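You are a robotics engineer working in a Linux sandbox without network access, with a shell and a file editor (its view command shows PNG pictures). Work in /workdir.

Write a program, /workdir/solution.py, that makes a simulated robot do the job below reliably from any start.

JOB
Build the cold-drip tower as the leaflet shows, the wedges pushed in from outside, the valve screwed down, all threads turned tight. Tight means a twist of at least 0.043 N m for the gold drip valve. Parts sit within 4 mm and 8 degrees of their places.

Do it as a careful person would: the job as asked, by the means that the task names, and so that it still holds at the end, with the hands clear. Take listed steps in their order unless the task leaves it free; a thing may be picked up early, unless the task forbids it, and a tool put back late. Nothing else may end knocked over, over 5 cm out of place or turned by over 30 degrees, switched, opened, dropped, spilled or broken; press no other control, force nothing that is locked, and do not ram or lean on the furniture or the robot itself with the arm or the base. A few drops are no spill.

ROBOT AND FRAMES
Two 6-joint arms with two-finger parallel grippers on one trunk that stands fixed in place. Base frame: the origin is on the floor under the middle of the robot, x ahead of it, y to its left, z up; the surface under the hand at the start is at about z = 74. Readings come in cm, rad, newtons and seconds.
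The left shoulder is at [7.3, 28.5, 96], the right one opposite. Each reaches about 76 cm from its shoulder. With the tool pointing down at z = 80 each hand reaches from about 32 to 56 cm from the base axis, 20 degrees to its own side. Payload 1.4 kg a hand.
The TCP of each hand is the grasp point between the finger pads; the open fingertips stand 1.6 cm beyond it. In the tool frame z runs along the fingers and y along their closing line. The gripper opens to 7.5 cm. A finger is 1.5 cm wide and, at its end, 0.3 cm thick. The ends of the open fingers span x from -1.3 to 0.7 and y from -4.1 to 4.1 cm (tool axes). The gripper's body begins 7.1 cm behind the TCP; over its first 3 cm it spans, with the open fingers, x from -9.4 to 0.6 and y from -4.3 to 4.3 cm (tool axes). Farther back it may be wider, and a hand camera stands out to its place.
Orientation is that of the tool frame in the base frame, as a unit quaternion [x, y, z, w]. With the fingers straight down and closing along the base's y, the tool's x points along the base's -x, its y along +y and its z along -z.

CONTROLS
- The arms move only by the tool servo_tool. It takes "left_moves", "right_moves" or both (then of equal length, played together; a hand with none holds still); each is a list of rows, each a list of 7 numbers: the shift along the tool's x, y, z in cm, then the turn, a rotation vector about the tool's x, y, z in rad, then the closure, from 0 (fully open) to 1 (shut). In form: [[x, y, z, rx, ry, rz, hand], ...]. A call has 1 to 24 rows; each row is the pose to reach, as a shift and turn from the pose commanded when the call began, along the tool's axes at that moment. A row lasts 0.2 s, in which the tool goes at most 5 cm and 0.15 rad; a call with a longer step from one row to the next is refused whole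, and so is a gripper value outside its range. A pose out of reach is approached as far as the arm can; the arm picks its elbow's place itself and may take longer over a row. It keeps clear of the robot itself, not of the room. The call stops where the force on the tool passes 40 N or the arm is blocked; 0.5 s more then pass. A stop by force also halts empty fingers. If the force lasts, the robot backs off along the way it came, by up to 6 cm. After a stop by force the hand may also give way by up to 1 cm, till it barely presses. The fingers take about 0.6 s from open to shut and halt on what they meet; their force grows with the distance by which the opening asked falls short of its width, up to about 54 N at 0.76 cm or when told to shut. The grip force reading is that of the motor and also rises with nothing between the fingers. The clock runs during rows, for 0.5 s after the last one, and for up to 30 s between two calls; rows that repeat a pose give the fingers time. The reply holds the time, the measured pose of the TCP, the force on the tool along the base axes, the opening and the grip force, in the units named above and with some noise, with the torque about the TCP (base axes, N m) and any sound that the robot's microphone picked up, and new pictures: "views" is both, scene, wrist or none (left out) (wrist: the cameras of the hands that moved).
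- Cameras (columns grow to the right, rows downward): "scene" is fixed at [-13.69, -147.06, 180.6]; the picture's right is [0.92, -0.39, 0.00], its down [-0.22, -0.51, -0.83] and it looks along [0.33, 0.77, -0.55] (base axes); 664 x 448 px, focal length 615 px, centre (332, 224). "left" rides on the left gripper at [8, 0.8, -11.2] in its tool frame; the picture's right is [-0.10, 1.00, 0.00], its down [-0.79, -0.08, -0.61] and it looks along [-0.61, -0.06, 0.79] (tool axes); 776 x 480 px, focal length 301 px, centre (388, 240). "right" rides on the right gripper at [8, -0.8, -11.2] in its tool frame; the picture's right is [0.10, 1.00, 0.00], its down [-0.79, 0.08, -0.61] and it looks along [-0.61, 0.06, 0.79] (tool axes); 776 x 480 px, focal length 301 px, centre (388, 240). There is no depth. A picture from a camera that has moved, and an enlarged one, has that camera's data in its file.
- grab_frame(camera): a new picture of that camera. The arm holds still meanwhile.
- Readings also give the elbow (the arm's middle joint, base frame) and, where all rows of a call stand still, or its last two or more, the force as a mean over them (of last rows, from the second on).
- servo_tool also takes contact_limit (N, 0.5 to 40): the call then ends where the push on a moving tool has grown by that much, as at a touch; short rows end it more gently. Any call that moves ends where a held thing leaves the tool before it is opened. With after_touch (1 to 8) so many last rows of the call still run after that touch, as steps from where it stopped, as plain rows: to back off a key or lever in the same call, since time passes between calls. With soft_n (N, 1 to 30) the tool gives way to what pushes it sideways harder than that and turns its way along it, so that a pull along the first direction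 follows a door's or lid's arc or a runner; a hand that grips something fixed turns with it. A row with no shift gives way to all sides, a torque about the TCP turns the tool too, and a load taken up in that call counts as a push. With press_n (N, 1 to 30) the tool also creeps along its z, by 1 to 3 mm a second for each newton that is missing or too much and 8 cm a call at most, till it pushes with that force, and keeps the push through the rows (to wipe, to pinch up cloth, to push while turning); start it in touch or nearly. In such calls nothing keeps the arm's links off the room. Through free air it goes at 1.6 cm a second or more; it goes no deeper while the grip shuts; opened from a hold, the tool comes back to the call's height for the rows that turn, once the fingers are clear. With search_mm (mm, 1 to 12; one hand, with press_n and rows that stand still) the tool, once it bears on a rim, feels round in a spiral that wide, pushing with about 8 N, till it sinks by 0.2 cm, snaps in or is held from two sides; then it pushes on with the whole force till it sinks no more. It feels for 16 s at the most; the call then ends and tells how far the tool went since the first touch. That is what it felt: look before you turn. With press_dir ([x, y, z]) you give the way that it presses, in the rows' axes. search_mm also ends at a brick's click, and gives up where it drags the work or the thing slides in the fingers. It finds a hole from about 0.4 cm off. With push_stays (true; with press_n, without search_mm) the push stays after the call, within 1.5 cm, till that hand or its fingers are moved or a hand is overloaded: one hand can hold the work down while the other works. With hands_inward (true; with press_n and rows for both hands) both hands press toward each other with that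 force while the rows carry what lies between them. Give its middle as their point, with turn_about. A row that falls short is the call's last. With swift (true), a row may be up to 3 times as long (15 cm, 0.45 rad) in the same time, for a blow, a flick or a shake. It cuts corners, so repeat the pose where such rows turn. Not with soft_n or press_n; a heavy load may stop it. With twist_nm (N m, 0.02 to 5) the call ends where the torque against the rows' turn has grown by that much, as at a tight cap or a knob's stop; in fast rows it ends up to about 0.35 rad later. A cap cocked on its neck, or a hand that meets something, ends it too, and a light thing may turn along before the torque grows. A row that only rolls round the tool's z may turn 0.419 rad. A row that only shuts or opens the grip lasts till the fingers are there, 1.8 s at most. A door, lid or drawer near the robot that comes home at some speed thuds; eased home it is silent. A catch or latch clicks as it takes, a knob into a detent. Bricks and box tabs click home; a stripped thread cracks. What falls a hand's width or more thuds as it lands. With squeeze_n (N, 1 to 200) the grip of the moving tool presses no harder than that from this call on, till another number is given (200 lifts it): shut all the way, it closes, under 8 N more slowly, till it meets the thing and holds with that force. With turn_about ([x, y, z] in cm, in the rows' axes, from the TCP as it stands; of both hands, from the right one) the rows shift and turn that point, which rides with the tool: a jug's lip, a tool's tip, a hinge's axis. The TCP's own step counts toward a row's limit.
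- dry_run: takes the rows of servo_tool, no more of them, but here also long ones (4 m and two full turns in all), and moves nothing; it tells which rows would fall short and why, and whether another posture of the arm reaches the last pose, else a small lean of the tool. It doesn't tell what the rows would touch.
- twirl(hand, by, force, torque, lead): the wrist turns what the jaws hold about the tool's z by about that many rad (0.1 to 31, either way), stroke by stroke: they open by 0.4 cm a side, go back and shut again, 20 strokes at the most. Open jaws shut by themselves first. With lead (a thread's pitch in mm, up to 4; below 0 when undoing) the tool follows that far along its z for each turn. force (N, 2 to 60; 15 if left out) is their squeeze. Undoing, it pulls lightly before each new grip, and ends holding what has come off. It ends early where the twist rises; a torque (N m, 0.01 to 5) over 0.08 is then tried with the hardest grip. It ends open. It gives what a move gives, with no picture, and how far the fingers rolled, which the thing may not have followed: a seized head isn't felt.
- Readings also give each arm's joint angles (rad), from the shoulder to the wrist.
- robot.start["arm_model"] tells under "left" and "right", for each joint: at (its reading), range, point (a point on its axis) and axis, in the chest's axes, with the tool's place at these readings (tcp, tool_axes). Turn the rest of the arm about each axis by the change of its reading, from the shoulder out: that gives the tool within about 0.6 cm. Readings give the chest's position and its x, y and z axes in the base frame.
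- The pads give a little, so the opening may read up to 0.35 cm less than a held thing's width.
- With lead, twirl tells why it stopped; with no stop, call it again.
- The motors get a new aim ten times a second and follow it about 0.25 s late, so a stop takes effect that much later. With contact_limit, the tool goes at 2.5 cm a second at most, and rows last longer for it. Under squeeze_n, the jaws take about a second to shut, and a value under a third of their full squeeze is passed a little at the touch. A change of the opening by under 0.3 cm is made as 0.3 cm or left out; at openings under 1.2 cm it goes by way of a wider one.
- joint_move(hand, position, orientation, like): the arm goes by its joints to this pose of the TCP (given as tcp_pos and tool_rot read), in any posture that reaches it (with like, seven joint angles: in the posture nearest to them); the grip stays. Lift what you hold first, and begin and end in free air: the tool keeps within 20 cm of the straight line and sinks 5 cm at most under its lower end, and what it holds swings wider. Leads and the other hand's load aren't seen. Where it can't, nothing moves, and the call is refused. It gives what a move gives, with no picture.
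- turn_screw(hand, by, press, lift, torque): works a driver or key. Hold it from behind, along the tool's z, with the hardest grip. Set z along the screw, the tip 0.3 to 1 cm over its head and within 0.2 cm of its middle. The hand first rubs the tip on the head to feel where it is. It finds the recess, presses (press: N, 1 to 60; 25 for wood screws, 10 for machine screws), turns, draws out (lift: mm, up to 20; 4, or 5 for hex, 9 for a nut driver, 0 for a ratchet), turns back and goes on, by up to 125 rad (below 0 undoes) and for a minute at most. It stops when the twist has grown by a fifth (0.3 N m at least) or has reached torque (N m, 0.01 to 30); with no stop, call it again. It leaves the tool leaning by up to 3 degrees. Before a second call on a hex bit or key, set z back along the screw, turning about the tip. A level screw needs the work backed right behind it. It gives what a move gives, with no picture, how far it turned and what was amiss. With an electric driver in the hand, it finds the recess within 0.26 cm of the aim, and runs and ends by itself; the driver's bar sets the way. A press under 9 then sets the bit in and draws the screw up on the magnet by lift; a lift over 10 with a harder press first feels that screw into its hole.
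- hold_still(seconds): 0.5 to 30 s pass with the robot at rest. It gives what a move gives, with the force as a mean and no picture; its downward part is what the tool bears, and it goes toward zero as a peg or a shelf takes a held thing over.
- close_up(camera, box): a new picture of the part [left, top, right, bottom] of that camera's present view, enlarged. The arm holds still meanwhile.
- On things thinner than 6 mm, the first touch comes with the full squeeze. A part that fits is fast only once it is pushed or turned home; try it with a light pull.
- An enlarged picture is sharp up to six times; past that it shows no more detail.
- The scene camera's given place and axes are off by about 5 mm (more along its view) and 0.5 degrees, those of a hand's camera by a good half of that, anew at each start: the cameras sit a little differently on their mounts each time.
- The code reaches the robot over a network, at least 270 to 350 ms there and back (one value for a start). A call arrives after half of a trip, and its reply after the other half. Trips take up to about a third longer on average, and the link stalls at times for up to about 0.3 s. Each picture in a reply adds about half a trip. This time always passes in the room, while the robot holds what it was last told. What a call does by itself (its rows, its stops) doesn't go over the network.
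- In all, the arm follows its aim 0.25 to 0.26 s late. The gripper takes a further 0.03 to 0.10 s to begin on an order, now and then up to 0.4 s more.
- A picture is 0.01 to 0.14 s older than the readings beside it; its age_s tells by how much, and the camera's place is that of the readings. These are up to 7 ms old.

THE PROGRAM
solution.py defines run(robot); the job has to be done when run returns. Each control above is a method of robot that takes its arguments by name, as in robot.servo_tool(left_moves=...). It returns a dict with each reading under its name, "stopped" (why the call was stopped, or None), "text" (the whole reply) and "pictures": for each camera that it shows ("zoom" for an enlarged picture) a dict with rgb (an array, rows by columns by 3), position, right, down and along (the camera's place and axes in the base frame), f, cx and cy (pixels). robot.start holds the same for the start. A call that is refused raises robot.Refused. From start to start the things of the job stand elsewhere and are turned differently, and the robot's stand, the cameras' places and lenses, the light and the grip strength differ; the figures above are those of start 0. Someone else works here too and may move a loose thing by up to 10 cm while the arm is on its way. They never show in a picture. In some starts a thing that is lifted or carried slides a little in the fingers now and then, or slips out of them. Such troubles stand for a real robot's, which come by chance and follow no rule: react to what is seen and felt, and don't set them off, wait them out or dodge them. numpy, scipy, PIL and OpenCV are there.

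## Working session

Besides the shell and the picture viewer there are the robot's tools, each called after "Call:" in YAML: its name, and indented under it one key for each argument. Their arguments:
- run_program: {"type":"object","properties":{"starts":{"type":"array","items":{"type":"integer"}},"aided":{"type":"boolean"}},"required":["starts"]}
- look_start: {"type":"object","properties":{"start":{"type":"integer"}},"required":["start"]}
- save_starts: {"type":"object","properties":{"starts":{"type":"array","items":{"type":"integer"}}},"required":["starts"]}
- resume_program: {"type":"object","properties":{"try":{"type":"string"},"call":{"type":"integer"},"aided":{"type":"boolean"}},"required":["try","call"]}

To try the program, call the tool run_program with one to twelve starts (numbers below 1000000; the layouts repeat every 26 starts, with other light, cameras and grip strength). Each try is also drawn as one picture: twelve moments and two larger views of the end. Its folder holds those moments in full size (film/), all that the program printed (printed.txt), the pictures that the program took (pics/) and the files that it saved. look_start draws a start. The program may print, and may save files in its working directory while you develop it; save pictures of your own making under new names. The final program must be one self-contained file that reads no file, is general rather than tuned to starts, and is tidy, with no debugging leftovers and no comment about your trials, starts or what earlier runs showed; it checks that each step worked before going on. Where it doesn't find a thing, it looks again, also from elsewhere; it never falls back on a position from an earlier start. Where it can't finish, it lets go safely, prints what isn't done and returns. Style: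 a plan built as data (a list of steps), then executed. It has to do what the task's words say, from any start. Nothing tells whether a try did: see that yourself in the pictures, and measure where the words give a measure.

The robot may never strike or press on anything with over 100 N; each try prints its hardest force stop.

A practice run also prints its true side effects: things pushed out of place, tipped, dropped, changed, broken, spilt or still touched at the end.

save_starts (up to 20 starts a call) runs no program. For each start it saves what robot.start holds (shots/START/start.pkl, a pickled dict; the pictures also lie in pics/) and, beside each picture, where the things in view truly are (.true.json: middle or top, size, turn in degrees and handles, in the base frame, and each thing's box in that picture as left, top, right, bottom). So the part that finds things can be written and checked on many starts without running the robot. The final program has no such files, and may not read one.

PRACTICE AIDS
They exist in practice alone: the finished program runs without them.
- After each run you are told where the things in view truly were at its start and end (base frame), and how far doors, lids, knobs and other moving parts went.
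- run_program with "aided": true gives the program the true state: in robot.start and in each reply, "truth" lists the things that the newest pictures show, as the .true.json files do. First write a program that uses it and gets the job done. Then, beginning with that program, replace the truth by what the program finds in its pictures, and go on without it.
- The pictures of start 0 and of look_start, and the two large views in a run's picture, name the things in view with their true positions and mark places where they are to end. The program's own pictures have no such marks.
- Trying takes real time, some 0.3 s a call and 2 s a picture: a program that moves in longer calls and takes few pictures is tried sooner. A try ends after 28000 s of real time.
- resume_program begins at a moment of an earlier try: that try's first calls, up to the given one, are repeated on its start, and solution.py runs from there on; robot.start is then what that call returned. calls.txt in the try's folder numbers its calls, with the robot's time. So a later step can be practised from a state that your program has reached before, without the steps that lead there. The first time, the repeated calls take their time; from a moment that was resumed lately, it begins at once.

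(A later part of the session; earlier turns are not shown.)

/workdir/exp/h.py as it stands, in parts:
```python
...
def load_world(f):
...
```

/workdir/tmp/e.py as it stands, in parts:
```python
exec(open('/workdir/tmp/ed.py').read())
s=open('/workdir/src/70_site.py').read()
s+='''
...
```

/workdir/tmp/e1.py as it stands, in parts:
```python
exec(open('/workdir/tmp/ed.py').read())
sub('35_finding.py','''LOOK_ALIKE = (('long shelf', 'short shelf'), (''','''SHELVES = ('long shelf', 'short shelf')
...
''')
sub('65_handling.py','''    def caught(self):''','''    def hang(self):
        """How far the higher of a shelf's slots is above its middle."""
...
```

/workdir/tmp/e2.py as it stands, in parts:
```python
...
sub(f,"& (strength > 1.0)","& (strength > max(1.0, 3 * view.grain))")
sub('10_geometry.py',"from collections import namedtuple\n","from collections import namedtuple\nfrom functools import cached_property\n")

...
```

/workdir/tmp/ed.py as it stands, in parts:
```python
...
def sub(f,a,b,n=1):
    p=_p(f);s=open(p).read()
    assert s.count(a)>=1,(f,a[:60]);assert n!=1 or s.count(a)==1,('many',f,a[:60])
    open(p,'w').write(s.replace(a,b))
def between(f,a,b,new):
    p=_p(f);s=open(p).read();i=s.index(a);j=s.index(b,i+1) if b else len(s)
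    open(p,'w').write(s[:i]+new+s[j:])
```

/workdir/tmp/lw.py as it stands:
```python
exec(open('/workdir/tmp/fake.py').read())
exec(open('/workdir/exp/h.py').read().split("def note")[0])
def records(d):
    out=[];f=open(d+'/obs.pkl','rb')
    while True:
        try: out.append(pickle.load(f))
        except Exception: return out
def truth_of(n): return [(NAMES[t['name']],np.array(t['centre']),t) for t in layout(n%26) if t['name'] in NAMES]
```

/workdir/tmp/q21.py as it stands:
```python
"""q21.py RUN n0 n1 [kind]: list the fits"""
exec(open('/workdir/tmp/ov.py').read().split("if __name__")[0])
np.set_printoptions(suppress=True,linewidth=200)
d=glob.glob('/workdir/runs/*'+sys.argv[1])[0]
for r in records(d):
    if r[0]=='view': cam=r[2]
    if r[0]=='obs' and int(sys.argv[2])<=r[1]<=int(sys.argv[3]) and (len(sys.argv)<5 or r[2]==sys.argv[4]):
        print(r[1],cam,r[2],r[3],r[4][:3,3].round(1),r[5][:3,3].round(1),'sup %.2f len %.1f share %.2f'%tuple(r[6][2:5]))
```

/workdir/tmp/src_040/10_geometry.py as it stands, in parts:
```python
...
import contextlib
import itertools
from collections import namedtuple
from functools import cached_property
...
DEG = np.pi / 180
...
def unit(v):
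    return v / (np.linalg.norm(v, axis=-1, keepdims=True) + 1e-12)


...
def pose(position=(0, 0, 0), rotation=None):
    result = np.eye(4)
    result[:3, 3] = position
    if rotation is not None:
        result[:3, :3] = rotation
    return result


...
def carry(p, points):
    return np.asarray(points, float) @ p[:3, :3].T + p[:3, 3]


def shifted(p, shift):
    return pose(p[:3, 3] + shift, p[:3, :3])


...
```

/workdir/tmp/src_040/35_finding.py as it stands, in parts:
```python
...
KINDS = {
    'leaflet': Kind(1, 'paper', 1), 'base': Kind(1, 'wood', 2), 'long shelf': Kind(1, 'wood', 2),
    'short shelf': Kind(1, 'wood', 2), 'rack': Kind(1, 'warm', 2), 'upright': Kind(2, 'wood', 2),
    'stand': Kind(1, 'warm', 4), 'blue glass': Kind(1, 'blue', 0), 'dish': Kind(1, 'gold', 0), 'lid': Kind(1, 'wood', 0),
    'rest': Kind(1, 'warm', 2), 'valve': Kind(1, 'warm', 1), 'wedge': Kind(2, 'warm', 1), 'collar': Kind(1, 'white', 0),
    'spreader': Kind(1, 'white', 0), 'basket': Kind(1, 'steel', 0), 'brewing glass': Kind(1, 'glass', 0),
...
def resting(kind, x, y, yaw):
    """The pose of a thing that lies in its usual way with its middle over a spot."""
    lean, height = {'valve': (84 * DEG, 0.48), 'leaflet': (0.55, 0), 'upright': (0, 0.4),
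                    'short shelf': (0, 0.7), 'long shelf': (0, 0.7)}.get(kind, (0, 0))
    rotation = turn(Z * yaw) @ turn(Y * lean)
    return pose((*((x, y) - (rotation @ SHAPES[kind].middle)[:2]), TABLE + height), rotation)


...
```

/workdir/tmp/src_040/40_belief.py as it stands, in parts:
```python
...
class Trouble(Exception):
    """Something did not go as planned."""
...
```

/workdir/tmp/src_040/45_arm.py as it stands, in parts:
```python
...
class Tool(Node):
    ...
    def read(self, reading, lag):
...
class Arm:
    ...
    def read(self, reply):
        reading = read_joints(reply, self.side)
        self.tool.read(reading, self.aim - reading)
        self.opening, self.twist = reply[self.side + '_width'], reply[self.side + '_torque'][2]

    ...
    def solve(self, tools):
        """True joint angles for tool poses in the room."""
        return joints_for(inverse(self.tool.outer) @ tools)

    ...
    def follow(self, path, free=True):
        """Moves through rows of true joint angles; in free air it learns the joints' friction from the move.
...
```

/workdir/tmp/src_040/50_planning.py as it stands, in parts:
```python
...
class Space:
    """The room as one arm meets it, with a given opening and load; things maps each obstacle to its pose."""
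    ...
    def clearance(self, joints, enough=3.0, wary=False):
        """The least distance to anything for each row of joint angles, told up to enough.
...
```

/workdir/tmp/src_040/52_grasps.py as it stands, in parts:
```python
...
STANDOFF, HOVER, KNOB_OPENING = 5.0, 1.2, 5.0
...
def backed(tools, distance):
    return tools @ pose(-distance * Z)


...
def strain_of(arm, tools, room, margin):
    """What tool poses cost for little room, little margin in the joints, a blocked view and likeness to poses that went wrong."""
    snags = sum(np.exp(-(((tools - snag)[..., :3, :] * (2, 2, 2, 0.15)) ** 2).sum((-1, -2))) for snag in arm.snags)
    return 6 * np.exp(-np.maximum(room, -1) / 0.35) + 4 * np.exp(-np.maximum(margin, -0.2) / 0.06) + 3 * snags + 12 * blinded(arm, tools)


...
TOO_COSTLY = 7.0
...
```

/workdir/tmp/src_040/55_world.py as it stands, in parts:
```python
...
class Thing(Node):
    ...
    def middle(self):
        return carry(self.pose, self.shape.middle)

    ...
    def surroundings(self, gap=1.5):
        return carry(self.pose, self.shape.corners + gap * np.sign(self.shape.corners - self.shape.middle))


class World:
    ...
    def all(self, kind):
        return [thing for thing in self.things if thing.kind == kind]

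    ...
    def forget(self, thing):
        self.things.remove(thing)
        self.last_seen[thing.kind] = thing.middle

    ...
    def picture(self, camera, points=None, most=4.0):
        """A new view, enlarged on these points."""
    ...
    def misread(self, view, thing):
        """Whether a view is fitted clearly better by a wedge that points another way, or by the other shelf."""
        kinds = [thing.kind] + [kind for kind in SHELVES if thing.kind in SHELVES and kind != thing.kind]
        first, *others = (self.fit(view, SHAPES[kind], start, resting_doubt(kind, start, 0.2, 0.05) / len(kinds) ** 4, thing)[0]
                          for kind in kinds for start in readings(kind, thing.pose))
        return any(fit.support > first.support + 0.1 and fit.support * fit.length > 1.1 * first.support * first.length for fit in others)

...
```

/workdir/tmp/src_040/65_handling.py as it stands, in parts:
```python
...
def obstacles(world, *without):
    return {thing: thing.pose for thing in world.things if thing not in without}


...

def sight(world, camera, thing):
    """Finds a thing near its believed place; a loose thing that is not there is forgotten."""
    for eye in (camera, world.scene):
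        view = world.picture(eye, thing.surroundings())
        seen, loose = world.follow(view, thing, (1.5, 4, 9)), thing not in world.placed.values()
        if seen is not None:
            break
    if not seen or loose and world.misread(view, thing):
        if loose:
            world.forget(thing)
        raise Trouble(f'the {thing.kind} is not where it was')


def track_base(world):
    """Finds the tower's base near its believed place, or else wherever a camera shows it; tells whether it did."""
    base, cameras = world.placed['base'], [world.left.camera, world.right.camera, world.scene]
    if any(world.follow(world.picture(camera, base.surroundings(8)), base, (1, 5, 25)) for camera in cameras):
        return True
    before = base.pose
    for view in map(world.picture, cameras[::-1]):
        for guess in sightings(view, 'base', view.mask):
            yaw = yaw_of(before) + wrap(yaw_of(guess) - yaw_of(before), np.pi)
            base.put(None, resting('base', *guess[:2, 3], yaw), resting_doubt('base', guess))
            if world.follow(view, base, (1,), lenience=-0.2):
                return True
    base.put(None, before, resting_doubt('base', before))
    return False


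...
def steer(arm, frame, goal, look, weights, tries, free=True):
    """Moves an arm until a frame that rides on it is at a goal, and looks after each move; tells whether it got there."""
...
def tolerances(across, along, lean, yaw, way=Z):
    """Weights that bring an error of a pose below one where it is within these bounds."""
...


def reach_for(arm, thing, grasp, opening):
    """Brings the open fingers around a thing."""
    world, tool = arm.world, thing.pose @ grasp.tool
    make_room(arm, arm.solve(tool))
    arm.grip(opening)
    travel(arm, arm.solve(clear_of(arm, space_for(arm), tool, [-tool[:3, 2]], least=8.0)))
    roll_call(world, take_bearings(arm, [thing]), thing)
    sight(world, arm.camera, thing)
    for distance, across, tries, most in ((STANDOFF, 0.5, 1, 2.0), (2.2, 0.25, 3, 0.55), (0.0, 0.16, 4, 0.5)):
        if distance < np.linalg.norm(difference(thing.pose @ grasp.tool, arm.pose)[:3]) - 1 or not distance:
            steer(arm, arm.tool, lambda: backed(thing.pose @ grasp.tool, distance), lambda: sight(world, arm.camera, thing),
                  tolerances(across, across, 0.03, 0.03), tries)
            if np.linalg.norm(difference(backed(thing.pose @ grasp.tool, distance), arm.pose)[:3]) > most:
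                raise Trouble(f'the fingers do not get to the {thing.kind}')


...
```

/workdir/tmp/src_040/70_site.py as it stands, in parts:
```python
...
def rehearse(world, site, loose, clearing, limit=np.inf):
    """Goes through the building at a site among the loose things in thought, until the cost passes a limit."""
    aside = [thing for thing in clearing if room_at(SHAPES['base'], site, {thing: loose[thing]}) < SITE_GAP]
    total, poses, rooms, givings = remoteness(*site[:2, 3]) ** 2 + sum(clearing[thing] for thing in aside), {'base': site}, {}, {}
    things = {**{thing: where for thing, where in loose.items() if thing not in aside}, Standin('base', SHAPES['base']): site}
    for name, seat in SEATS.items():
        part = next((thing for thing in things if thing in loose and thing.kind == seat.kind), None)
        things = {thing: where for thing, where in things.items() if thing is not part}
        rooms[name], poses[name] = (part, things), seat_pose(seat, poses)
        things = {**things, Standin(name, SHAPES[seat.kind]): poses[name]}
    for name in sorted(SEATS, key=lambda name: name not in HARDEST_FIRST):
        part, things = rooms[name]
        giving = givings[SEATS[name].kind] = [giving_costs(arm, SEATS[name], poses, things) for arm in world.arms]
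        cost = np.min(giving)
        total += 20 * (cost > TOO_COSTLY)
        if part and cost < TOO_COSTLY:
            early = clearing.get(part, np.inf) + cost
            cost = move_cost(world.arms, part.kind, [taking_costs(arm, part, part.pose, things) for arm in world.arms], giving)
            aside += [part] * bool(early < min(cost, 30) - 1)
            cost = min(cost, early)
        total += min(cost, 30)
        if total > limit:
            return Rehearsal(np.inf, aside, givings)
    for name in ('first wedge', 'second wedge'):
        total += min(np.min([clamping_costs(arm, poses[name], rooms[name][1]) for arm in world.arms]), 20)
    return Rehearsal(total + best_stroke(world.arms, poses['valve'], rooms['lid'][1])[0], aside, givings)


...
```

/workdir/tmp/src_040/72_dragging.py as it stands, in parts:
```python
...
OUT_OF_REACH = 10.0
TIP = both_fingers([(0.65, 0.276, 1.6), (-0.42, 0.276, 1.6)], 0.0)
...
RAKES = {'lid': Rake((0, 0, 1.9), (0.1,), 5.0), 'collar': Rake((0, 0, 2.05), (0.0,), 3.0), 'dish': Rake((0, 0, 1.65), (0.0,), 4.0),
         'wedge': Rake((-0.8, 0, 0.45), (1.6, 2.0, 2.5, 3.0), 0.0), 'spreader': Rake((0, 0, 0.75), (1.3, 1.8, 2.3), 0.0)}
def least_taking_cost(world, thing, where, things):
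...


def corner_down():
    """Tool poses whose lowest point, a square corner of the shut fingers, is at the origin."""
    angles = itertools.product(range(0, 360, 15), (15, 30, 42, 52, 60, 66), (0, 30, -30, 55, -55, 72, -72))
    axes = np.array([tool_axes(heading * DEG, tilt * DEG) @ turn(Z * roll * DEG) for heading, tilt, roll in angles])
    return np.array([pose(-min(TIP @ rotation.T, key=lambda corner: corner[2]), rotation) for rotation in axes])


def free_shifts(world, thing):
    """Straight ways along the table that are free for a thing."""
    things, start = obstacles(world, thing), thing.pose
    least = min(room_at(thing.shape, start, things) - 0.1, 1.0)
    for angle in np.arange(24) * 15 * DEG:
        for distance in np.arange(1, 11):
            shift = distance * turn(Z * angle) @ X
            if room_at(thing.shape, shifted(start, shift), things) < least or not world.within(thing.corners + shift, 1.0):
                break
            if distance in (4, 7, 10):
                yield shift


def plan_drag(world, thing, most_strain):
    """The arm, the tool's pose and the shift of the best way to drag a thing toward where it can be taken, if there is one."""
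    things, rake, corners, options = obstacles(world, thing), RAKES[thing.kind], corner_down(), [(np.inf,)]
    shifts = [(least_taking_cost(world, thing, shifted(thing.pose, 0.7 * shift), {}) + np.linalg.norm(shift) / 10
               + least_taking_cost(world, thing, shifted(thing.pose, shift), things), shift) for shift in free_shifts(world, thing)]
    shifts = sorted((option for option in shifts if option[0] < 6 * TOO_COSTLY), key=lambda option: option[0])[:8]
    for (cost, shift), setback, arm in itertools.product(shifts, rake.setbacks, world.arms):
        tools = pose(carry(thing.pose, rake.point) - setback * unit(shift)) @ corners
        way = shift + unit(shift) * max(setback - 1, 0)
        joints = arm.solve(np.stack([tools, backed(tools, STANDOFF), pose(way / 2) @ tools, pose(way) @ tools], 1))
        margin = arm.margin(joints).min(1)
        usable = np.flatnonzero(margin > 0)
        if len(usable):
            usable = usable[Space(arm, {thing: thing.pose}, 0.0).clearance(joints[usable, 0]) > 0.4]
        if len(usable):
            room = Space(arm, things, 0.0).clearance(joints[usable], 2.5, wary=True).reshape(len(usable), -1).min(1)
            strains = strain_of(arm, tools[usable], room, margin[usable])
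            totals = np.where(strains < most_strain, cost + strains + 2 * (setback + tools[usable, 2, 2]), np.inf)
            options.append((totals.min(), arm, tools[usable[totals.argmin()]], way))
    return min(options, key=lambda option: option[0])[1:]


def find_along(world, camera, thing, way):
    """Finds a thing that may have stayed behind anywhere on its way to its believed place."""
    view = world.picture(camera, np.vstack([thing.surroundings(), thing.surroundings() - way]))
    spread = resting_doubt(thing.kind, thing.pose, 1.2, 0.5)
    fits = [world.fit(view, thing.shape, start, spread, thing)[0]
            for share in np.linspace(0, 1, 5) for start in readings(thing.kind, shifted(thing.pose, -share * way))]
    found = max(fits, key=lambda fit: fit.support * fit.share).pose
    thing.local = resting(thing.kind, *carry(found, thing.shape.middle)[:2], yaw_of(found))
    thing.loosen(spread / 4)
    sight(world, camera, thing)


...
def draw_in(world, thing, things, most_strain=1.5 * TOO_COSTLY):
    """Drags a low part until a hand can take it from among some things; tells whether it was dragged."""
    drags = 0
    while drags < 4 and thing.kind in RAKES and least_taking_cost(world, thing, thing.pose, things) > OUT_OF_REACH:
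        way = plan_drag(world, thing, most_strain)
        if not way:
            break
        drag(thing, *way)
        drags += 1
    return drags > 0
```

```bash
cd /workdir && python3 tmp/q40.py 040_start35 look-over wedge | cut -c1-250| head -14; python3 tmp/q40.py 040_start35 draw-in wedge | cut -c1-250| head -12;  python3 tmp/q40.py 040_start35 long-shelf wedge | cut -c1-250; sed -n '/STEP draw/,/STEP first upright/p' runs/040_start35/log.txt | cut -c1-200
```

```text
runs/040_start35/w_0162_look-over-the-table_214.4.pkl
area [ 16.09 -52.95  57.94  41.66]
wedge [28.36 -5.54 74.87] yaw -173 take free 0.7 among 0.7
25 shifts
   0.6 0.5 [7. 0.] l1.6 m0.79 443/0 sinf r1.6 m0.78 431/0 sinf l2.0 m0.79 442/0 sinf r2.0 m0.78 431/0 sinf l2.5 m0.79 441/0 sinf r2.5 m0.78 426/0 sinf l3.0 m0.79 438/23 s0.6 r3.0 m0.78 423/75 s0.4
   0.5 0.6 [10.  0.] l1.6 m0.77 417/0 sinf r1.6 m0.77 418/0 sinf l2.0 m0.77 416/0 sinf r2.0 m0.77 418/0 sinf l2.5 m0.77 415/0 sinf r2.5 m0.77 413/0 sinf l3.0 m0.77 412/20 s0.6 r3.0 m0.77 410/67 s0.4
   0.6 0.6 [ 6.76 -1.81] l1.6 m0.76 439/32 s0.4 r1.6 m0.82 432/55 s0.4 l2.0 m0.76 437/70 s0.4 r2.0 m0.82 433/96 s0.4 l2.5 m0.76 435/79 s0.4 r2.5 m0.82 430/122 s0.4 l3.0 m0.76 434/80 s0.4 r3.0 m0.82 427/128 s0.4
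   0.6 0.6 [6.76 1.81] l1.6 m0.82 446/0 sinf r1.6 m0.76 434/0 sinf l2.0 m0.82 445/0 sinf r2.0 m0.76 429/0 sinf l2.5 m0.82 444/0 sinf r2.5 m0.76 425/0 sinf l3.0 m0.82 439/85 s0.4 r3.0 m0.76 422/41 s0.4
   0.6 0.6 [9.66 2.59] l1.6 m0.81 431/0 sinf r1.6 m0.75 417/0 sinf l2.0 m0.82 430/0 sinf r2.0 m0.74 412/0 sinf l2.5 m0.82 429/0 sinf r2.5 m0.74 408/0 sinf l3.0 m0.82 424/81 s0.4 r3.0 m0.73 405/36 s0.4
   0.6 0.6 [ 3.86 -1.04] l1.6 m0.78 455/32 s0.4 r1.6 m0.83 442/57 s0.4 l2.0 m0.77 453/72 s0.4 r2.0 m0.83 444/97 s0.4 l2.5 m0.77 451/84 s0.4 r2.5 m0.83 442/126 s0.4 l3.0 m0.77 450/86 s0.4 r3.0 m0.83 440/133 s0.4
   0.6 0.6 [4. 0.] l1.6 m0.80 452/0 sinf r1.6 m0.81 444/0 sinf l2.0 m0.80 451/0 sinf r2.0 m0.81 446/0 sinf l2.5 m0.79 451/0 sinf r2.5 m0.81 444/0 sinf l3.0 m0.79 448/23 s0.5 r3.0 m0.81 441/81 s0.4
   0.6 0.6 [3.86 1.04] l1.6 m0.82 453/0 sinf r1.6 m0.80 448/0 sinf l2.0 m0.82 453/0 sinf r2.0 m0.80 447/0 sinf l2.5 m0.82 452/0 sinf r2.5 m0.80 443/0 sinf l3.0 m0.83 448/88 s0.4 r3.0 m0.80 440/49 s0.4
wedge [17.61  9.62 74.88] yaw -68 take free 24.7 among 25.1
15 shifts
runs/040_start35/w_0187_draw-in-what-is-out-of-reach_275.6.pkl
area [ 16.09 -52.95  57.94  41.66]
wedge [28.36 -5.53 74.87] yaw -173 take free 0.7 among 0.7
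25 shifts
   0.6 0.5 [7. 0.] l1.6 m0.79 443/0 sinf r1.6 m0.78 431/0 sinf l2.0 m0.79 442/0 sinf r2.0 m0.78 431/0 sinf l2.5 m0.79 441/0 sinf r2.5 m0.78 426/0 sinf l3.0 m0.78 438/23 s0.6 r3.0 m0.78 423/75 s0.4
   0.5 0.6 [10.  0.] l1.6 m0.77 418/0 sinf r1.6 m0.77 418/0 sinf l2.0 m0.77 416/0 sinf r2.0 m0.77 418/0 sinf l2.5 m0.77 415/0 sinf r2.5 m0.77 413/0 sinf l3.0 m0.77 412/20 s0.6 r3.0 m0.76 410/67 s0.4
   0.6 0.6 [ 6.76 -1.81] l1.6 m0.76 439/32 s0.4 r1.6 m0.82 432/55 s0.4 l2.0 m0.76 437/70 s0.4 r2.0 m0.82 433/96 s0.4 l2.5 m0.76 435/79 s0.4 r2.5 m0.82 430/122 s0.4 l3.0 m0.76 434/77 s0.4 r3.0 m0.82 427/128 s0.4
   0.6 0.6 [6.76 1.81] l1.6 m0.81 446/0 sinf r1.6 m0.76 434/0 sinf l2.0 m0.81 446/0 sinf r2.0 m0.76 429/0 sinf l2.5 m0.82 444/0 sinf r2.5 m0.76 425/0 sinf l3.0 m0.82 439/85 s0.4 r3.0 m0.76 422/41 s0.4
   0.6 0.6 [9.66 2.59] l1.6 m0.81 430/0 sinf r1.6 m0.75 417/0 sinf l2.0 m0.81 430/0 sinf r2.0 m0.74 412/0 sinf l2.5 m0.81 428/0 sinf r2.5 m0.74 408/0 sinf l3.0 m0.82 423/81 s0.4 r3.0 m0.73 405/36 s0.4
   0.6 0.6 [ 3.86 -1.04] l1.6 m0.78 455/32 s0.4 r1.6 m0.83 442/57 s0.4 l2.0 m0.77 453/72 s0.4 r2.0 m0.83 444/97 s0.4 l2.5 m0.77 451/84 s0.4 r2.5 m0.83 442/126 s0.4 l3.0 m0.77 450/83 s0.4 r3.0 m0.83 440/133 s0.4
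   0.6 0.6 [4. 0.] l1.6 m0.79 452/0 sinf r1.6 m0.81 444/0 sinf l2.0 m0.79 452/0 sinf r2.0 m0.81 446/0 sinf l2.5 m0.79 451/0 sinf r2.5 m0.81 444/0 sinf l3.0 m0.79 448/23 s0.5 r3.0 m0.81 441/81 s0.4
   0.6 0.6 [3.86 1.04] l1.6 m0.81 453/0 sinf r1.6 m0.80 448/0 sinf l2.0 m0.81 454/0 sinf r2.0 m0.80 447/0 sinf l2.5 m0.82 452/0 sinf r2.5 m0.80 443/0 sinf l3.0 m0.82 448/88 s0.4 r3.0 m0.80 440/49 s0.4
runs/040_start35/w_0948_long-shelf_1465.0.pkl
area [ 16.09 -52.95  57.94  41.66]
wedge [18.19 13.11 74.88] yaw -72 take free 7.2 among 15.2
26 shifts
   0.5 0.7 [10.  0.] l1.6 m0.71 348/0 sinf r1.6 m0.79 399/0 sinf l2.0 m0.70 344/0 sinf r2.0 m0.79 398/0 sinf l2.5 m0.70 338/0 sinf r2.5 m0.79 397/0 sinf l3.0 m0.70 330/0 sinf r3.0 m0.79 395/0 sinf
   0.5 0.7 [9.66 2.59] l1.6 m0.71 343/0 sinf r1.6 m0.76 380/0 sinf l2.0 m0.70 336/0 sinf r2.0 m0.75 379/0 sinf l2.5 m0.69 333/0 sinf r2.5 m0.75 377/0 sinf l3.0 m0.68 326/0 sinf r3.0 m0.74 376/0 sinf
   0.6 0.7 [8.66 5.  ] l1.6 m0.69 331/0 sinf r1.6 m0.72 363/0 sinf l2.0 m0.69 330/0 sinf r2.0 m0.72 362/0 sinf l2.5 m0.69 325/0 sinf r2.5 m0.72 359/0 sinf l3.0 m0.69 319/0 sinf r3.0 m0.72 358/0 sinf
   0.9 0.8 [7.07 7.07] l1.6 m0.69 322/0 sinf r1.6 m0.68 340/0 sinf l2.0 m0.70 321/0 sinf r2.0 m0.68 340/0 sinf l2.5 m0.70 315/1 s104.9 r2.5 m0.68 337/0 sinf l3.0 m0.71 312/1 s104.9 r3.0 m0.68 336/2 s104.9
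   1.2 1.2 [6.76 1.81] l1.6 m0.71 355/0 sinf r1.6 m0.77 404/0 sinf l2.0 m0.71 348/0 sinf r2.0 m0.77 403/0 sinf l2.5 m0.71 345/0 sinf r2.5 m0.77 401/0 sinf l3.0 m0.70 337/0 sinf r3.0 m0.77 400/0 sinf
   1.3 1.3 [6.06 3.5 ] l1.6 m0.69 350/0 sinf r1.6 m0.75 395/0 sinf l2.0 m0.70 348/0 sinf r2.0 m0.75 394/0 sinf l2.5 m0.71 342/0 sinf r2.5 m0.74 391/0 sinf l3.0 m0.72 336/0 sinf r3.0 m0.74 390/0 sinf
   1.0 2.7 [7. 0.] l1.6 m0.71 362/0 sinf r1.6 m0.81 417/0 sinf l2.0 m0.70 358/0 sinf r2.0 m0.81 416/0 sinf l2.5 m0.70 352/0 sinf r2.5 m0.81 415/0 sinf l3.0 m0.70 344/0 sinf r3.0 m0.81 413/0 sinf
   2.9 2.0 [5.   8.66] l1.6 m0.70 306/4 s104.5 r1.6 m0.66 326/0 sinf l2.0 m0.70 303/5 s104.5 r2.0 m0.66 326/1 s104.6 l2.5 m0.70 301/8 s11.5 r2.5 m0.65 325/4 s104.7 l3.0 m0.70 298/5 s21.6 r3.0 m0.65 325/4 s104.7
wedge [24.17 32.14 74.89] yaw -8 take free 1.2 among 3.2
10 shifts
   1.2 3.8 [-1.04 -3.86] l1.6 m0.66 347/63 s5.1 r1.6 m0.50 153/0 sinf l2.0 m0.67 342/94 s4.8 r2.0 m0.48 141/0 sinf l2.5 m0.68 336/110 s7.5 r2.5 m0.47 134/0 sinf l3.0 m0.69 333/134 s5.0 r3.0 m0.45 126/4 s8.9
   1.2 4.0 [-2.   -3.46] l1.6 m0.65 348/80 s3.3 r1.6 m0.50 153/0 sinf l2.0 m0.67 344/105 s1.9 r2.0 m0.48 144/2 s30.8 l2.5 m0.68 336/137 s5.0 r2.5 m0.47 134/4 s13.4 l3.0 m0.68 332/150 s8.1 r3.0 m0.45 128/6 s14.1
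   1.5 3.8 [-2.83 -2.83] l1.6 m0.64 345/91 s1.4 r1.6 m0.50 156/3 s3.0 l2.0 m0.65 343/128 s1.1 r2.0 m0.49 148/6 s4.4 l2.5 m0.66 339/148 s2.4 r2.5 m0.48 140/7 s5.9 l3.0 m0.68 336/155 s5.1 r3.0 m0.46 131/8 s10.0
   2.5 4.7 [-3.46 -2.  ] l1.6 m0.63 346/88 s1.4 r1.6 m0.51 158/5 s5.1 l2.0 m0.63 344/123 s0.9 r2.0 m0.50 153/10 s6.2 l2.5 m0.64 341/150 s1.1 r2.5 m0.49 147/8 s6.5 l3.0 m0.65 341/161 s1.7 r3.0 m0.48 143/14 s7.4
   3.3 5.2 [-3.86 -1.04] l1.6 m0.61 353/92 s0.5 r1.6 m0.52 165/10 s4.2 l2.0 m0.62 351/115 s0.6 r2.0 m0.51 161/12 s6.5 l2.5 m0.62 347/128 s0.6 r2.5 m0.50 156/15 s10.0 l3.0 m0.62 343/143 s0.7 r3.0 m0.50 150/20 s10.2
   3.4 5.3 [-3.86  1.04] l1.6 m0.61 350/0 sinf r1.6 m0.55 169/0 sinf l2.0 m0.61 349/0 sinf r2.0 m0.54 168/0 sinf l2.5 m0.62 345/0 sinf r2.5 m0.54 168/0 sinf l3.0 m0.63 342/49 s0.5 r3.0 m0.54 167/20 s9.6
   3.6 5.3 [-4.  0.] l1.6 m0.60 351/0 sinf r1.6 m0.53 171/0 sinf l2.0 m0.60 350/0 sinf r2.0 m0.53 167/0 sinf l2.5 m0.60 348/8 s3.0 r2.5 m0.52 163/0 sinf l3.0 m0.60 346/99 s0.6 r3.0 m0.52 161/18 s11.6
   7.2 46.3 [-6.06 -3.5 ] l1.6 m0.63 313/84 s1.7 r1.6 m0.51 156/5 s50.7 l2.0 m0.63 312/117 s2.1 r2.0 m0.50 151/10 s52.3 l2.5 m0.64 306/141 s1.8 r2.5 m0.49 145/8 s104.5 l3.0 m0.64 305/150 s3.1 r3.0 m0.48 141/14 s104.5
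 162  214.4 STEP draw in what is out of reach
 162  214.4 DRAG wedge left [17.61  9.62 74.88] tool z [-0.76 -0.2  -0.62] shift [2.3  3.98 0.  ]
 173  244.2   steer l tool z4.95 [-2.1  1.  -0.7] [7 5 3] x0.4 F [1.5, 0.1, 0.9] w 0.0 r:lon71 r:rac95 r:spr73 l:bas90 l:lon- l:spr100 l:wed- l:wed87 l:wed86
 175  247.8   steer l tool z3.23 [-0.7 -0.2 -0.8] [5 4 2] x0.3 F [0.7, 0.5, 2.6] w 0.0  l:wed93
 177  251.3   steer l tool z1.96 [-0.2  1.4 -1.6] [ 1  6 -1] x1.0 F [1.2, 0.1, 1.6] w 0.0  l:wed88
 186  269.7   dragged to [18.16 13.16 74.89] -70.58
 187  275.6 SNAP draw in what is out of reach cpu 67
 187  275.6 STEP choose the site
 188  306.9 SNAP choose the site cpu 187
 188  306.9 STEP set the base
 189  312.6 SNAP set the base cpu 191
 189  312.6 STEP first upright
```

```bash
cd /workdir && sed -n '/STEP second wedge/,$p' runs/040_start61/log.txt | cut -c1-220 | head -50; sed -n '/STEP first wedge/,$p' runs/040_start35/log.txt | cut -c1-220 | head -20;  grep -B3 -A6 "wedge has been moved" runs/040_start35/log.txt | cut -c1-200
```

```text
 904 1379.6 STEP second wedge
 904 1379.6 PICK wedge right cost 10.81 tilt 28 [17.79 13.13 74.88]
 914 1420.9   steer r tool z4.76 [-3.2 -1.9 -3. ] [-12  15   0] x1.3 F [1.5, 1.1, 1.2] w 3.55  r:bas75 r:res5! r:upr92 r:sho70 r:wed91 r:wed87
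 916 1423.8   steer r tool z4.46 [-0.7  0.6  0. ] [-4  3  5] x0.3 F [1.9, 3.2, 0.8] w 3.55  r:wed71
 919 1426.9 TROUBLE the wedge is not where it was
 935 1434.8   searched right [17. 16. 93.] missing ['wedge'] unsure [('wedge', [18.0, 13.0])]
 951 1434.8   searched scene [ -3.  -9. 217.] missing ['wedge'] unsure [('wedge', [18.0, 13.0]), ('wedge', [23.0, 32.0])]
 951 1434.8 PICK wedge right cost 13.82 tilt 28 [17.75 13.08 74.89]
 959 1490.4 TROUBLE the wedge is not where it was
 961 1496.0 PICK wedge left cost 4.03 tilt 28 [23.42 32.23 74.88]
 969 1532.0 TROUBLE the wedge is not where it was
 989 1541.8   searched left [ 28.  32. 104.] missing ['wedge'] unsure [('wedge', [18.0, 13.0])]
1008 1541.8   searched scene [ -3.  -9. 217.] missing ['wedge'] unsure [('wedge', [18.0, 13.0])]
1008 1541.8 TROUBLE no hand can bring the wedge to its place
1010 1599.5 TROUBLE no hand can bring the wedge to its place
1010 1599.5 TROUBLE no hand can bring the wedge to its place
1010 1599.5 TROUBLE no hand can bring the wedge to its place
1011 1630.8 SNAP second wedge cpu 485
1011 1630.8 STEP clear the left hand
1013 1636.8 SNAP clear the left hand cpu 485
1013 1636.8 STEP clear the right hand
1015 1640.1 SNAP clear the right hand cpu 485
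 948 1465.0 STEP first wedge
 948 1465.0 TROUBLE no hand can bring the wedge to its place
 950 1501.4 TROUBLE no hand can bring the wedge to its place
 950 1501.4 TROUBLE no hand can bring the wedge to its place
 950 1501.4 TROUBLE no hand can bring the wedge to its place
 950 1501.4 TROUBLE no hand can bring the wedge to its place
 950 1501.4 TROUBLE no hand can bring the wedge to its place
 950 1501.4 TROUBLE no hand can bring the wedge to its place
 951 1532.9 SNAP first wedge cpu 501
 951 1532.9 STEP clear the left hand
 954 1541.7 SNAP clear the left hand cpu 501
 954 1541.7 STEP clear the right hand
 957 1551.0 SNAP clear the right hand cpu 501
 257  426.6   steer l tool z20.46 [ 0.5 -0.  -1.1] [2 4 5] x0.7 F [0.3, -0.7, 3.3] w 2.75  l:upr95
 261  434.5   held [ 1.05  0.34  0.65 -2.1   6.03 -1.62] w 1.16
 261  434.5 PLACE second upright
 267  442.6 TROUBLE the wedge has been moved
 274  448.4   searched left [ 37.  19. 105.] missing ['wedge'] unsure []
 288  448.4   searched scene [ 15.  25. 181.] missing ['wedge'] unsure []
 303  472.2   searched scene [ 15.  25. 181.] missing ['wedge'] unsure [('wedge', [18.0, 13.0])]
 316  486.9   searched left [ 22.  46. 106.] missing ['wedge'] unsure [('wedge', [18.0, 13.0])]
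 326  498.8   searched right [ 23. -46. 106.] missing ['wedge'] unsure [('wedge', [18.0, 13.0])]
 334  508.6   searched right [ 23. -30. 100.] missing ['wedge'] unsure [('wedge', [18.0, 13.0])]
--
 745 1178.2   steer r tool z5.47 [ 1.5 -0.3  1.2] [-2 -2  2] x1.0 F [-8.7, -1.1, 1.8] w 7.07  r:bas64
 748 1184.0   held [-2.21 -0.31 -0.2   3.43  3.63 -2.97] w 5.48
 748 1184.0 PLACE basket
 756 1201.8 TROUBLE the wedge has been moved
 766 1206.9   searched right [ 19.   2. 103.] missing ['wedge'] unsure []
 783 1206.9   searched scene [ 15.  25. 181.] missing ['wedge'] unsure [('wedge', [24.0, 32.0])]
 783 1206.9 PLACE basket
 795 1239.7   cams [[19.0, 5.0, 103.0], [38.0, 26.0, 101.0]]
 798 1244.4   steer r basket z17.28 [1.3 1.  0.3] [14 -2  1] x0.4 F [0.2, 1.0, 2.7] w 5.48 :col77 r:bre69 r:bas64 l:bre58 l:bas47 r:bre73 r:bas64 l:bre56 l:bas48
 801 1248.3   steer r basket z15.79 [ 1.2 -1.5  2.3] [ 6 -4 -1] x1.2 F [3.7, 9.4, 2.9] w 5.48  r:bre74 r:bas65 l:bre59 l:bas43
```

```bash
cd /workdir && python3 tmp/q21.py 040_start61 905 970 wedge | cut -c1-200; cat tmp/ov.py | head -30
```

```text
912 right wedge True [17.2 13.6 92.9] [17.7 13.3 74. ] sup 0.91 len 10.1 share 0.80
914 right wedge True [16.9 13.7 92.2] [17.7 13.3 74. ] sup 0.88 len 9.1 share 0.74
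916 right wedge True [16.8 13.6 91.9] [17.7 13.3 74. ] sup 0.72 len 8.2 share 0.55
918 right wedge None [16.  13.9 90.8] [17.7 13.3 74. ] sup 0.00 len 0.0 share 0.00
919 scene wedge None [ -3.1  -8.6 217.4] [17.7 13.3 74. ] sup 0.00 len 0.0 share 0.00
937 scene wedge None [ -3.1  -8.6 217.4] [17.7 13.3 74. ] sup 0.65 len 1.4 share 0.00
954 right wedge False [17.3 13.4 92.6] [23.2 32.3 74. ] sup 0.41 len 19.4 share 1.01
956 right wedge True [17.3 13.4 92.6] [17.7 13.3 74. ] sup 0.95 len 9.0 share 0.72
958 right wedge None [15.9 13.9 90.7] [17.7 13.3 74. ] sup 0.00 len 0.0 share 0.00
959 scene wedge None [ -3.1  -8.7 217.4] [17.7 13.3 74. ] sup 0.00 len 0.0 share 0.00
969 left wedge False [24.4 32.9 96.4] [23.2 32.3 74. ] sup 0.37 len 12.4 share 0.83
969 left wedge False [24.4 32.9 96.4] [23.2 32.3 74. ] sup 0.33 len 11.2 share 0.80
969 left wedge False [24.4 32.9 96.4] [23.2 32.3 74. ] sup 0.43 len 10.9 share 0.79
"""ov.py RUN n1 n2 ... : overlays of the fits made on the pictures of these calls (green seen, red not, yellow out of sight)"""
exec(open('/workdir/tmp/lw.py').read())
FILES={}
def pic_of(d,n):
    F=FILES[d,n];return json.load(open(F[:-3]+'json')),np.array(Image.open(F).convert('RGB'))
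def views_of(d):
    V={}
    for r in records(d):
        if r[0]=='view': V[r[1]]=dict(cam=r[2],mask=r[3],balls=r[4],obs=[])
        if r[0]=='obs': V[r[1]]['obs'].append(r[2:])
    F=sorted(glob.glob(d+'/pics/*.png'),key=lambda f:int(os.path.basename(f).split('_')[0]));FILES.update({(d,n):f for n,f in zip(sorted(V)[::-1],F[::-1])})
    return V
def make_view(d,n,v,o=None):
    p,im=pic_of(d,n);view=View({**p,'rgb':im},o[2] if o else np.eye(4));view.mask=cv2.imdecode(v['mask'],0);view.balls=v['balls'].astype(float)
    if o: view.solids=[(SHAPES[k],T.astype(float)) for k,T in o[6]]
    return view
def overlay(d,n,v,width=520):
    view=make_view(d,n,v);im=view.rgb.astype(float);im=(np.clip(im/np.percentile(im,99.5),0,1)**.7*255).astype(np.uint8);s=width/im.shape[1];im=cv2.resize(im,None,fx=s,fy=s,interpolation=cv2.INTER_AREA)
    for o in {o[0]+str(np.round(o[3][:2,3]/3)):o for o in v['obs']}.values():
        view=make_view(d,n,v,o);T=o[4][0];P=view.project(carry(T,view.edges(SHAPES[o[0]],T,gap=6/s)[0]))[0]
        for u in P: cv2.circle(im,tuple((((u+.5)*s-.5)*16).astype(int).tolist()),12,{True:(0,255,0),False:(255,0,0),None:(255,255,0)}[o[1]],-1,cv2.LINE_AA,4)
    cv2.putText(im,'%d %s '%(n,v['cam'])+' '.join('%s%d'%(o[0][:3],o[4][2]*100) for o in v['obs'][:5]),(3,12),0,.42,(255,255,0),1,cv2.LINE_AA);return im
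if __name__=='__main__':
    d=glob.glob('/workdir/runs/*'+sys.argv[1])[0];V=views_of(d);N=[min(V,key=lambda k:abs(k-int(n))) for n in sys.argv[2:]]
    sheet([overlay(d,n,V[n],776 if len(N)<3 else 600 if len(N)<5 else 480) for n in N],2 if len(N)<5 else 3)
```

```bash
cd /workdir && python3 tmp/ov.py 040_start61 914 916 918 969
```

```text
(no output)
```

View /workdir/tmp/v.png

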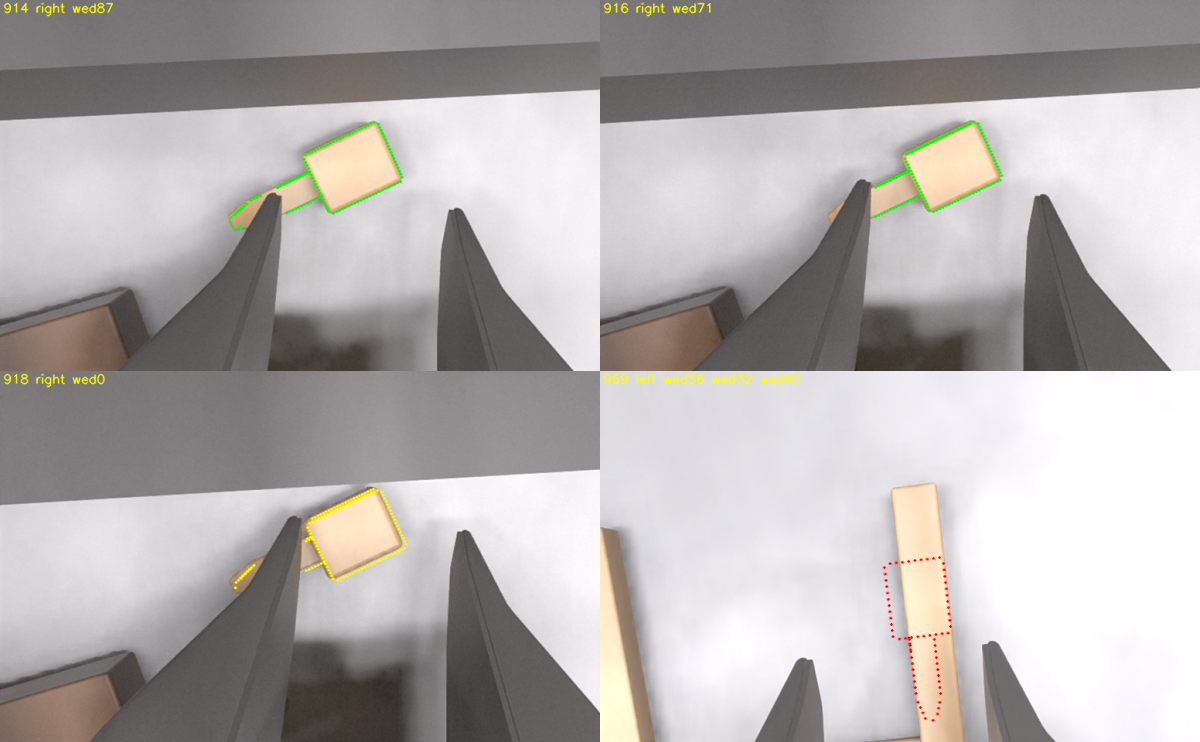

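```bash
cd /workdir && cat > tmp/q42.py <<'EOF'
exec(open('/workdir/tmp/lw.py').read())
w=load_world(sorted(glob.glob('runs/040_start63/w_*look-over*'))[0])
small=['dish','carafe','collar','brewing glass','basket','spreader','blue glass','lid','valve','wedge']
P=[(n,k,m,t) for n in range(20) for k,m,t in truth_of(n)]
d=lambda m:min(np.hypot(m[0]-6,m[1]-s*30) for s in (-1,1))
for k in KINDS:
    Q=[(round(d(m)),n) for n,kk,m,t in P if kk==k]
    if Q: print(k,'far',sorted(Q)[-3:],'near x',sorted((round(m[0]),round(m[1]),n) for n,kk,m,t in P if kk==k)[:3])
S=[(n,m,t) for n,k,m,t in P if k in small and (d(m)>62 or m[0]<23)]
for k in small:
    th=w.all(k)[0];bad=[]
    for n,m,t in S:
        c=least_taking_cost(w,th,resting(k,m[0],m[1],t['yaw']*DEG),{})
        if c>6: bad.append((round(m[0]),round(m[1]),round(c)))
    print(k,bad)
EOF
python3 tmp/q42.py
```

```text
base far [(59, 8), (62, 6), (62, 11)] near x [(32, -16, 1), (32, 5, 9), (34, -12, 13)]
long shelf far [(39, 18), (42, 8), (43, 11)] near x [(29, 1, 1), (33, 27, 9), (33, 31, 7)]
short shelf far [(34, 2), (36, 5), (38, 7)] near x [(22, 6, 19), (24, 10, 10), (24, 28, 9)]
upright far [(66, 8), (67, 8), (69, 12)] near x [(46, 38, 9), (47, 29, 9), (51, 19, 0)]
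blue glass far [(61, 3), (62, 6), (63, 11)] near x [(28, -27, 10), (28, -26, 12), (29, -23, 7)]
dish far [(43, 4), (47, 13), (57, 7)] near x [(22, -20, 9), (27, -27, 0), (28, -52, 16)]
lid far [(64, 6), (65, 8), (74, 11)] near x [(26, -46, 0), (30, -15, 12), (30, 1, 4)]
valve far [(57, 18), (58, 2), (64, 5)] near x [(22, -43, 9), (26, -40, 14), (28, -52, 7)]
wedge far [(53, 5), (54, 7), (54, 16)] near x [(22, -12, 19), (26, -9, 10), (26, -1, 13)]
collar far [(58, 10), (61, 17), (68, 14)] near x [(26, -35, 18), (26, -26, 15), (28, -58, 1)]
spreader far [(61, 12), (61, 18), (62, 15)] near x [(29, -13, 4), (30, -22, 14), (38, -39, 19)]
basket far [(55, 10), (55, 14), (56, 19)] near x [(23, -36, 0), (24, -49, 18), (24, -25, 3)]
brewing glass far [(54, 18), (55, 6), (58, 14)] near x [(25, -26, 13), (26, -35, 5), (27, 16, 12)]
carafe far [(52, 2), (53, 0), (59, 11)] near x [(21, -46, 10), (24, -59, 3), (24, -47, 1)]
dish [(80, -28, 217)]
carafe [(80, -28, 217), (74, -28, 7)]
collar [(80, -28, 217)]
brewing glass [(80, -28, 217)]
basket [(80, -28, 217)]
spreader [(80, -28, 217)]
blue glass [(80, -28, 217)]
lid [(80, -28, 217)]
valve [(66, -55, 217), (69, -20, 7), (22, -43, 15), (80, -28, 47), (74, -28, 22)]
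wedge [(80, -28, 217)]
```

```bash
cd /workdir && cat > tmp/p.py <<'EOF'
exec(open('/workdir/tmp/ed.py').read())
between('72_dragging.py', "    angles = itertools.product(range(0, 360, 15)", "def free_shifts", """    angles = np.random.default_rng(2).uniform((0, 106, -80), (360, 165, 80), (24000, 3))
    tools = np.tile(np.eye(4), (len(angles), 1, 1))
    tools[:, :3, :3] = Rotation.from_euler('ZYZ', angles * DEG).as_matrix()
    corners = TIP @ tools[:, :3, :3].swapaxes(1, 2)
    tools[:, :3, 3] = -corners[range(len(angles)), corners[..., 2].argmin(1)]
    return tools


""")
between('72_dragging.py', "def plan_drag", "def find_along", '''def raking_poses(arm, thing, things, start, way):
    """Tool poses with which an arm can draw a corner of its fingers along a way from a start, and the strain of each."""
    tools = pose(start) @ corner_down()
    tools = tools[arm.margin(arm.solve(tools)) > 0][:900]
    joints = arm.solve(np.stack([tools, backed(tools, STANDOFF), pose(way / 2) @ tools, pose(way) @ tools], 1))
    margin, room = arm.margin(joints).min(1), np.full(len(tools), -1.0)
    usable = margin > 0
    if usable.any():
        usable[usable] = Space(arm, {thing: thing.pose}, 0.0).clearance(joints[usable, 0]) > 0.4
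    if usable.any():
        room[usable] = Space(arm, things, 0.0).clearance(joints[usable], 2.5, wary=True).reshape(usable.sum(), -1).min(1)
    return tools, strain_of(arm, tools, room, margin)


def plan_drag(world, thing, most_strain):
    """The arm, the tool's pose and the shift of the best way to drag a thing toward where it can be taken, if there is one."""
    things, rake, best = obstacles(world, thing), RAKES[thing.kind], (9 * TOO_COSTLY,)
    shifts = [(least_taking_cost(world, thing, shifted(thing.pose, 0.7 * shift), {}) + np.linalg.norm(shift) / 10
               + least_taking_cost(world, thing, shifted(thing.pose, shift), things), shift) for shift in free_shifts(world, thing)]
    for (cost, shift), setback, arm in itertools.product(sorted(shifts, key=lambda option: option[0]), rake.setbacks, world.arms):
        if cost + 2 * setback < best[0]:
            way = shift + unit(shift) * max(setback - 1, 0)
            tools, strains = raking_poses(arm, thing, things, carry(thing.pose, rake.point) - setback * unit(shift), way)
            options = [(cost + strain + 2 * (setback + tool[2, 2]), arm, tool, way) for tool, strain in zip(tools, strains) if strain < most_strain]
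            best = min([best] + options, key=lambda option: option[0])
    return best[1:]


''')
sub('72_dragging.py',"def corner_down","@functools.lru_cache\ndef corner_down")
sub('10_geometry.py',"import itertools\n","import functools\nimport itertools\n")
sub('70_site.py',"""            aside += [part] * bool(early""","""            cost += 4 * (cost > TOO_COSTLY)
            aside += [part] * bool(early""")
between('65_handling.py',"def sight(","def track_base",'''def sight(world, camera, thing, may_be_hidden=False):
    """Finds a thing near its believed place; a loose thing that is not there is forgotten."""
    for eye in (camera, world.scene):
        view = world.picture(eye, thing.surroundings())
        seen, loose = world.follow(view, thing, (1.5, 4, 9)), thing not in world.placed.values()
        if seen is not None:
            break
    if seen is None and may_be_hidden:
        return
    if not seen or loose and world.misread(view, thing):
        if loose:
            world.forget(thing)
        raise Trouble(f'the {thing.kind} is not where it was')


''')
sub('65_handling.py',"""            steer(arm, arm.tool, lambda: backed(thing.pose @ grasp.tool, distance), lambda: sight(world, arm.camera, thing),
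                  tolerances(across, across, 0.03, 0.03), tries)""","""            steer(arm, arm.tool, lambda: backed(thing.pose @ grasp.tool, distance),
                  lambda: sight(world, arm.camera, thing, may_be_hidden=True), tolerances(across, across, 0.03, 0.03), tries)""")
EOF
python3 tmp/p.py; head -20 src/10_geometry.py; python3 --version; cat > tmp/q43.py <<'EOF'
exec(open('/workdir/tmp/lw.py').read())
for run,step,kind in (('040_start63','look-over','lid'),('036_start11','look-over','lid'),('040_start35','look-over','wedge'),('040_start61','look-over','wedge'),('040_start35','draw-in','wedge'),('040_start35','long-shelf','wedge'),('040_start61','press-the-first','wedge')):
    w=load_world(sorted(glob.glob(f'runs/{run}/w_*{step}*'))[0])
    t=min((t for t in w.all(kind) if t not in w.placed.values()),key=lambda t:t.middle[0]);t0=time.time()
    r=plan_drag(w,t,10.5)
    if r:
        arm,tool,way=r;j=arm.solve(np.array([tool,backed(tool,5),pose(way/2)@tool,pose(way)@tool]))
        print(run,step,t.middle[:2],arm.side,tool[:3,2],way,'room',Space(arm,obstacles(w,t),0.).clearance(j,2.5,wary=True),'m',arm.margin(j).min().round(2),'%.0fs'%(time.time()-t0))
    else: print(run,step,'none')
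EOF
python3 tmp/q43.py
```

```text
"""Builds the cold-drip tower of the leaflet with two soft arms.

Every part has an edge model that is fitted to the pictures of the hand cameras.  The fits calibrate
the arms, find the parts and steer each part into its seat.  Lengths are in cm and angles in rad.
"""
import contextlib
import functools
import itertools
from collections import namedtuple
from functools import cached_property

import cv2
import numpy as np
from scipy.linalg import block_diag
from scipy.spatial import cKDTree
from scipy.spatial.distance import cdist
from scipy.spatial.transform import Rotation

cv2.setNumThreads(1)

Python 3.13.15
040_start63 look-over [ 80.095 -28.422] right [ 0.9   -0.119 -0.42 ] [-10.   0.   0.] room [0.501 1.5   1.142 0.595] m 0.02 1s
036_start11 look-over [ 79.942 -28.439] right [ 0.9   -0.119 -0.42 ] [-10.   0.   0.] room [0.608 1.5   1.142 0.593] m 0.04 1s
040_start35 look-over [17.608  9.624] right [-0.602  0.181 -0.778] [ 2.071 -7.727  0.   ] room [0.329 1.5   0.529 0.366] m 0.14 14s
040_start61 look-over [17.032  9.949] left [-0.731 -0.144 -0.667] [1.967 7.341 0.   ] room [0.427 1.5   0.77  0.825] m 0.34 14s
040_start35 draw-in [18.16  13.159] left [-0.731 -0.144 -0.667] [1.191 4.443 0.   ] room [0.714 1.5   0.859 0.859] m 0.34 16s
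040_start35 long-shelf [18.194 13.108] left [-0.51  -0.552 -0.66 ] [2.2  8.21 0.  ] room [0.418 1.5   0.879 0.879] m 0.68 32s
040_start61 press-the-first [17.795 13.13 ] left [-0.601 -0.59  -0.538] [2.2  8.21 0.  ] room [0.641 1.5   0.697 0.895] m 0.42 33s
```

```bash
cd /workdir && cat > tmp/p.py <<'EOF'
exec(open('/workdir/tmp/ed.py').read())
sub('10_geometry.py',"import functools\n","")
sub('10_geometry.py',"from functools import cached_property","from functools import cached_property, lru_cache")
sub('72_dragging.py',"@functools.lru_cache","@lru_cache")
sub('72_dragging.py',"""    angles = np.random.default_rng(2).uniform((0, 106, -80), (360, 165, 80), (24000, 3))
""","""    heading, tilt, roll = np.random.default_rng(2).uniform(-np.pi, np.pi, (3, 24000))
    angles = np.column_stack([heading, (165 - 57 * np.abs(np.sin(tilt))) * DEG, 80 * np.sin(roll) * DEG])
""")
sub('72_dragging.py',"angles * DEG).as","angles).as")
sub('72_dragging.py',"[:900]","[:1200]")
sub('72_dragging.py',"things) > OUT_OF_REACH:","things) > OUT_OF_REACH / (2 if drags else 1):")
EOF
python3 tmp/p.py; python3 tmp/q43.py
```

```text
040_start63 look-over [ 80.095 -28.422] right [ 0.918 -0.144 -0.368] [-10.   0.   0.] room [0.318 1.5   0.731 0.4  ] m 0.09 2s
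036_start11 look-over [ 79.942 -28.439] right [ 0.902 -0.083 -0.424] [-10.   0.   0.] room [0.841 1.272 0.993 0.794] m 0.04 2s
040_start35 look-over [17.608  9.624] left [-0.734 -0.115 -0.669] [3.8   6.582 0.   ] room [0.277 1.5   0.562 0.556] m 0.34 11s
040_start61 look-over [17.032  9.949] left [-0.734 -0.115 -0.669] [3.8   6.582 0.   ] room [0.268 1.5   0.566 0.614] m 0.33 11s
040_start35 draw-in [18.16  13.159] left [-0.572 -0.282 -0.771] [1.191 4.443 0.   ] room [0.556 1.5   0.859 0.717] m 0.63 17s
040_start35 long-shelf [18.194 13.108] left [-0.701 -0.483 -0.525] [2.071 7.727 0.   ] room [0.313 1.016 0.864 0.759] m 0.42 37s
040_start61 press-the-first [17.795 13.13 ] left [-0.647 -0.604 -0.466] [2.2  8.21 0.  ] room [0.673 1.5   0.673 0.673] m 0.46 36s
```

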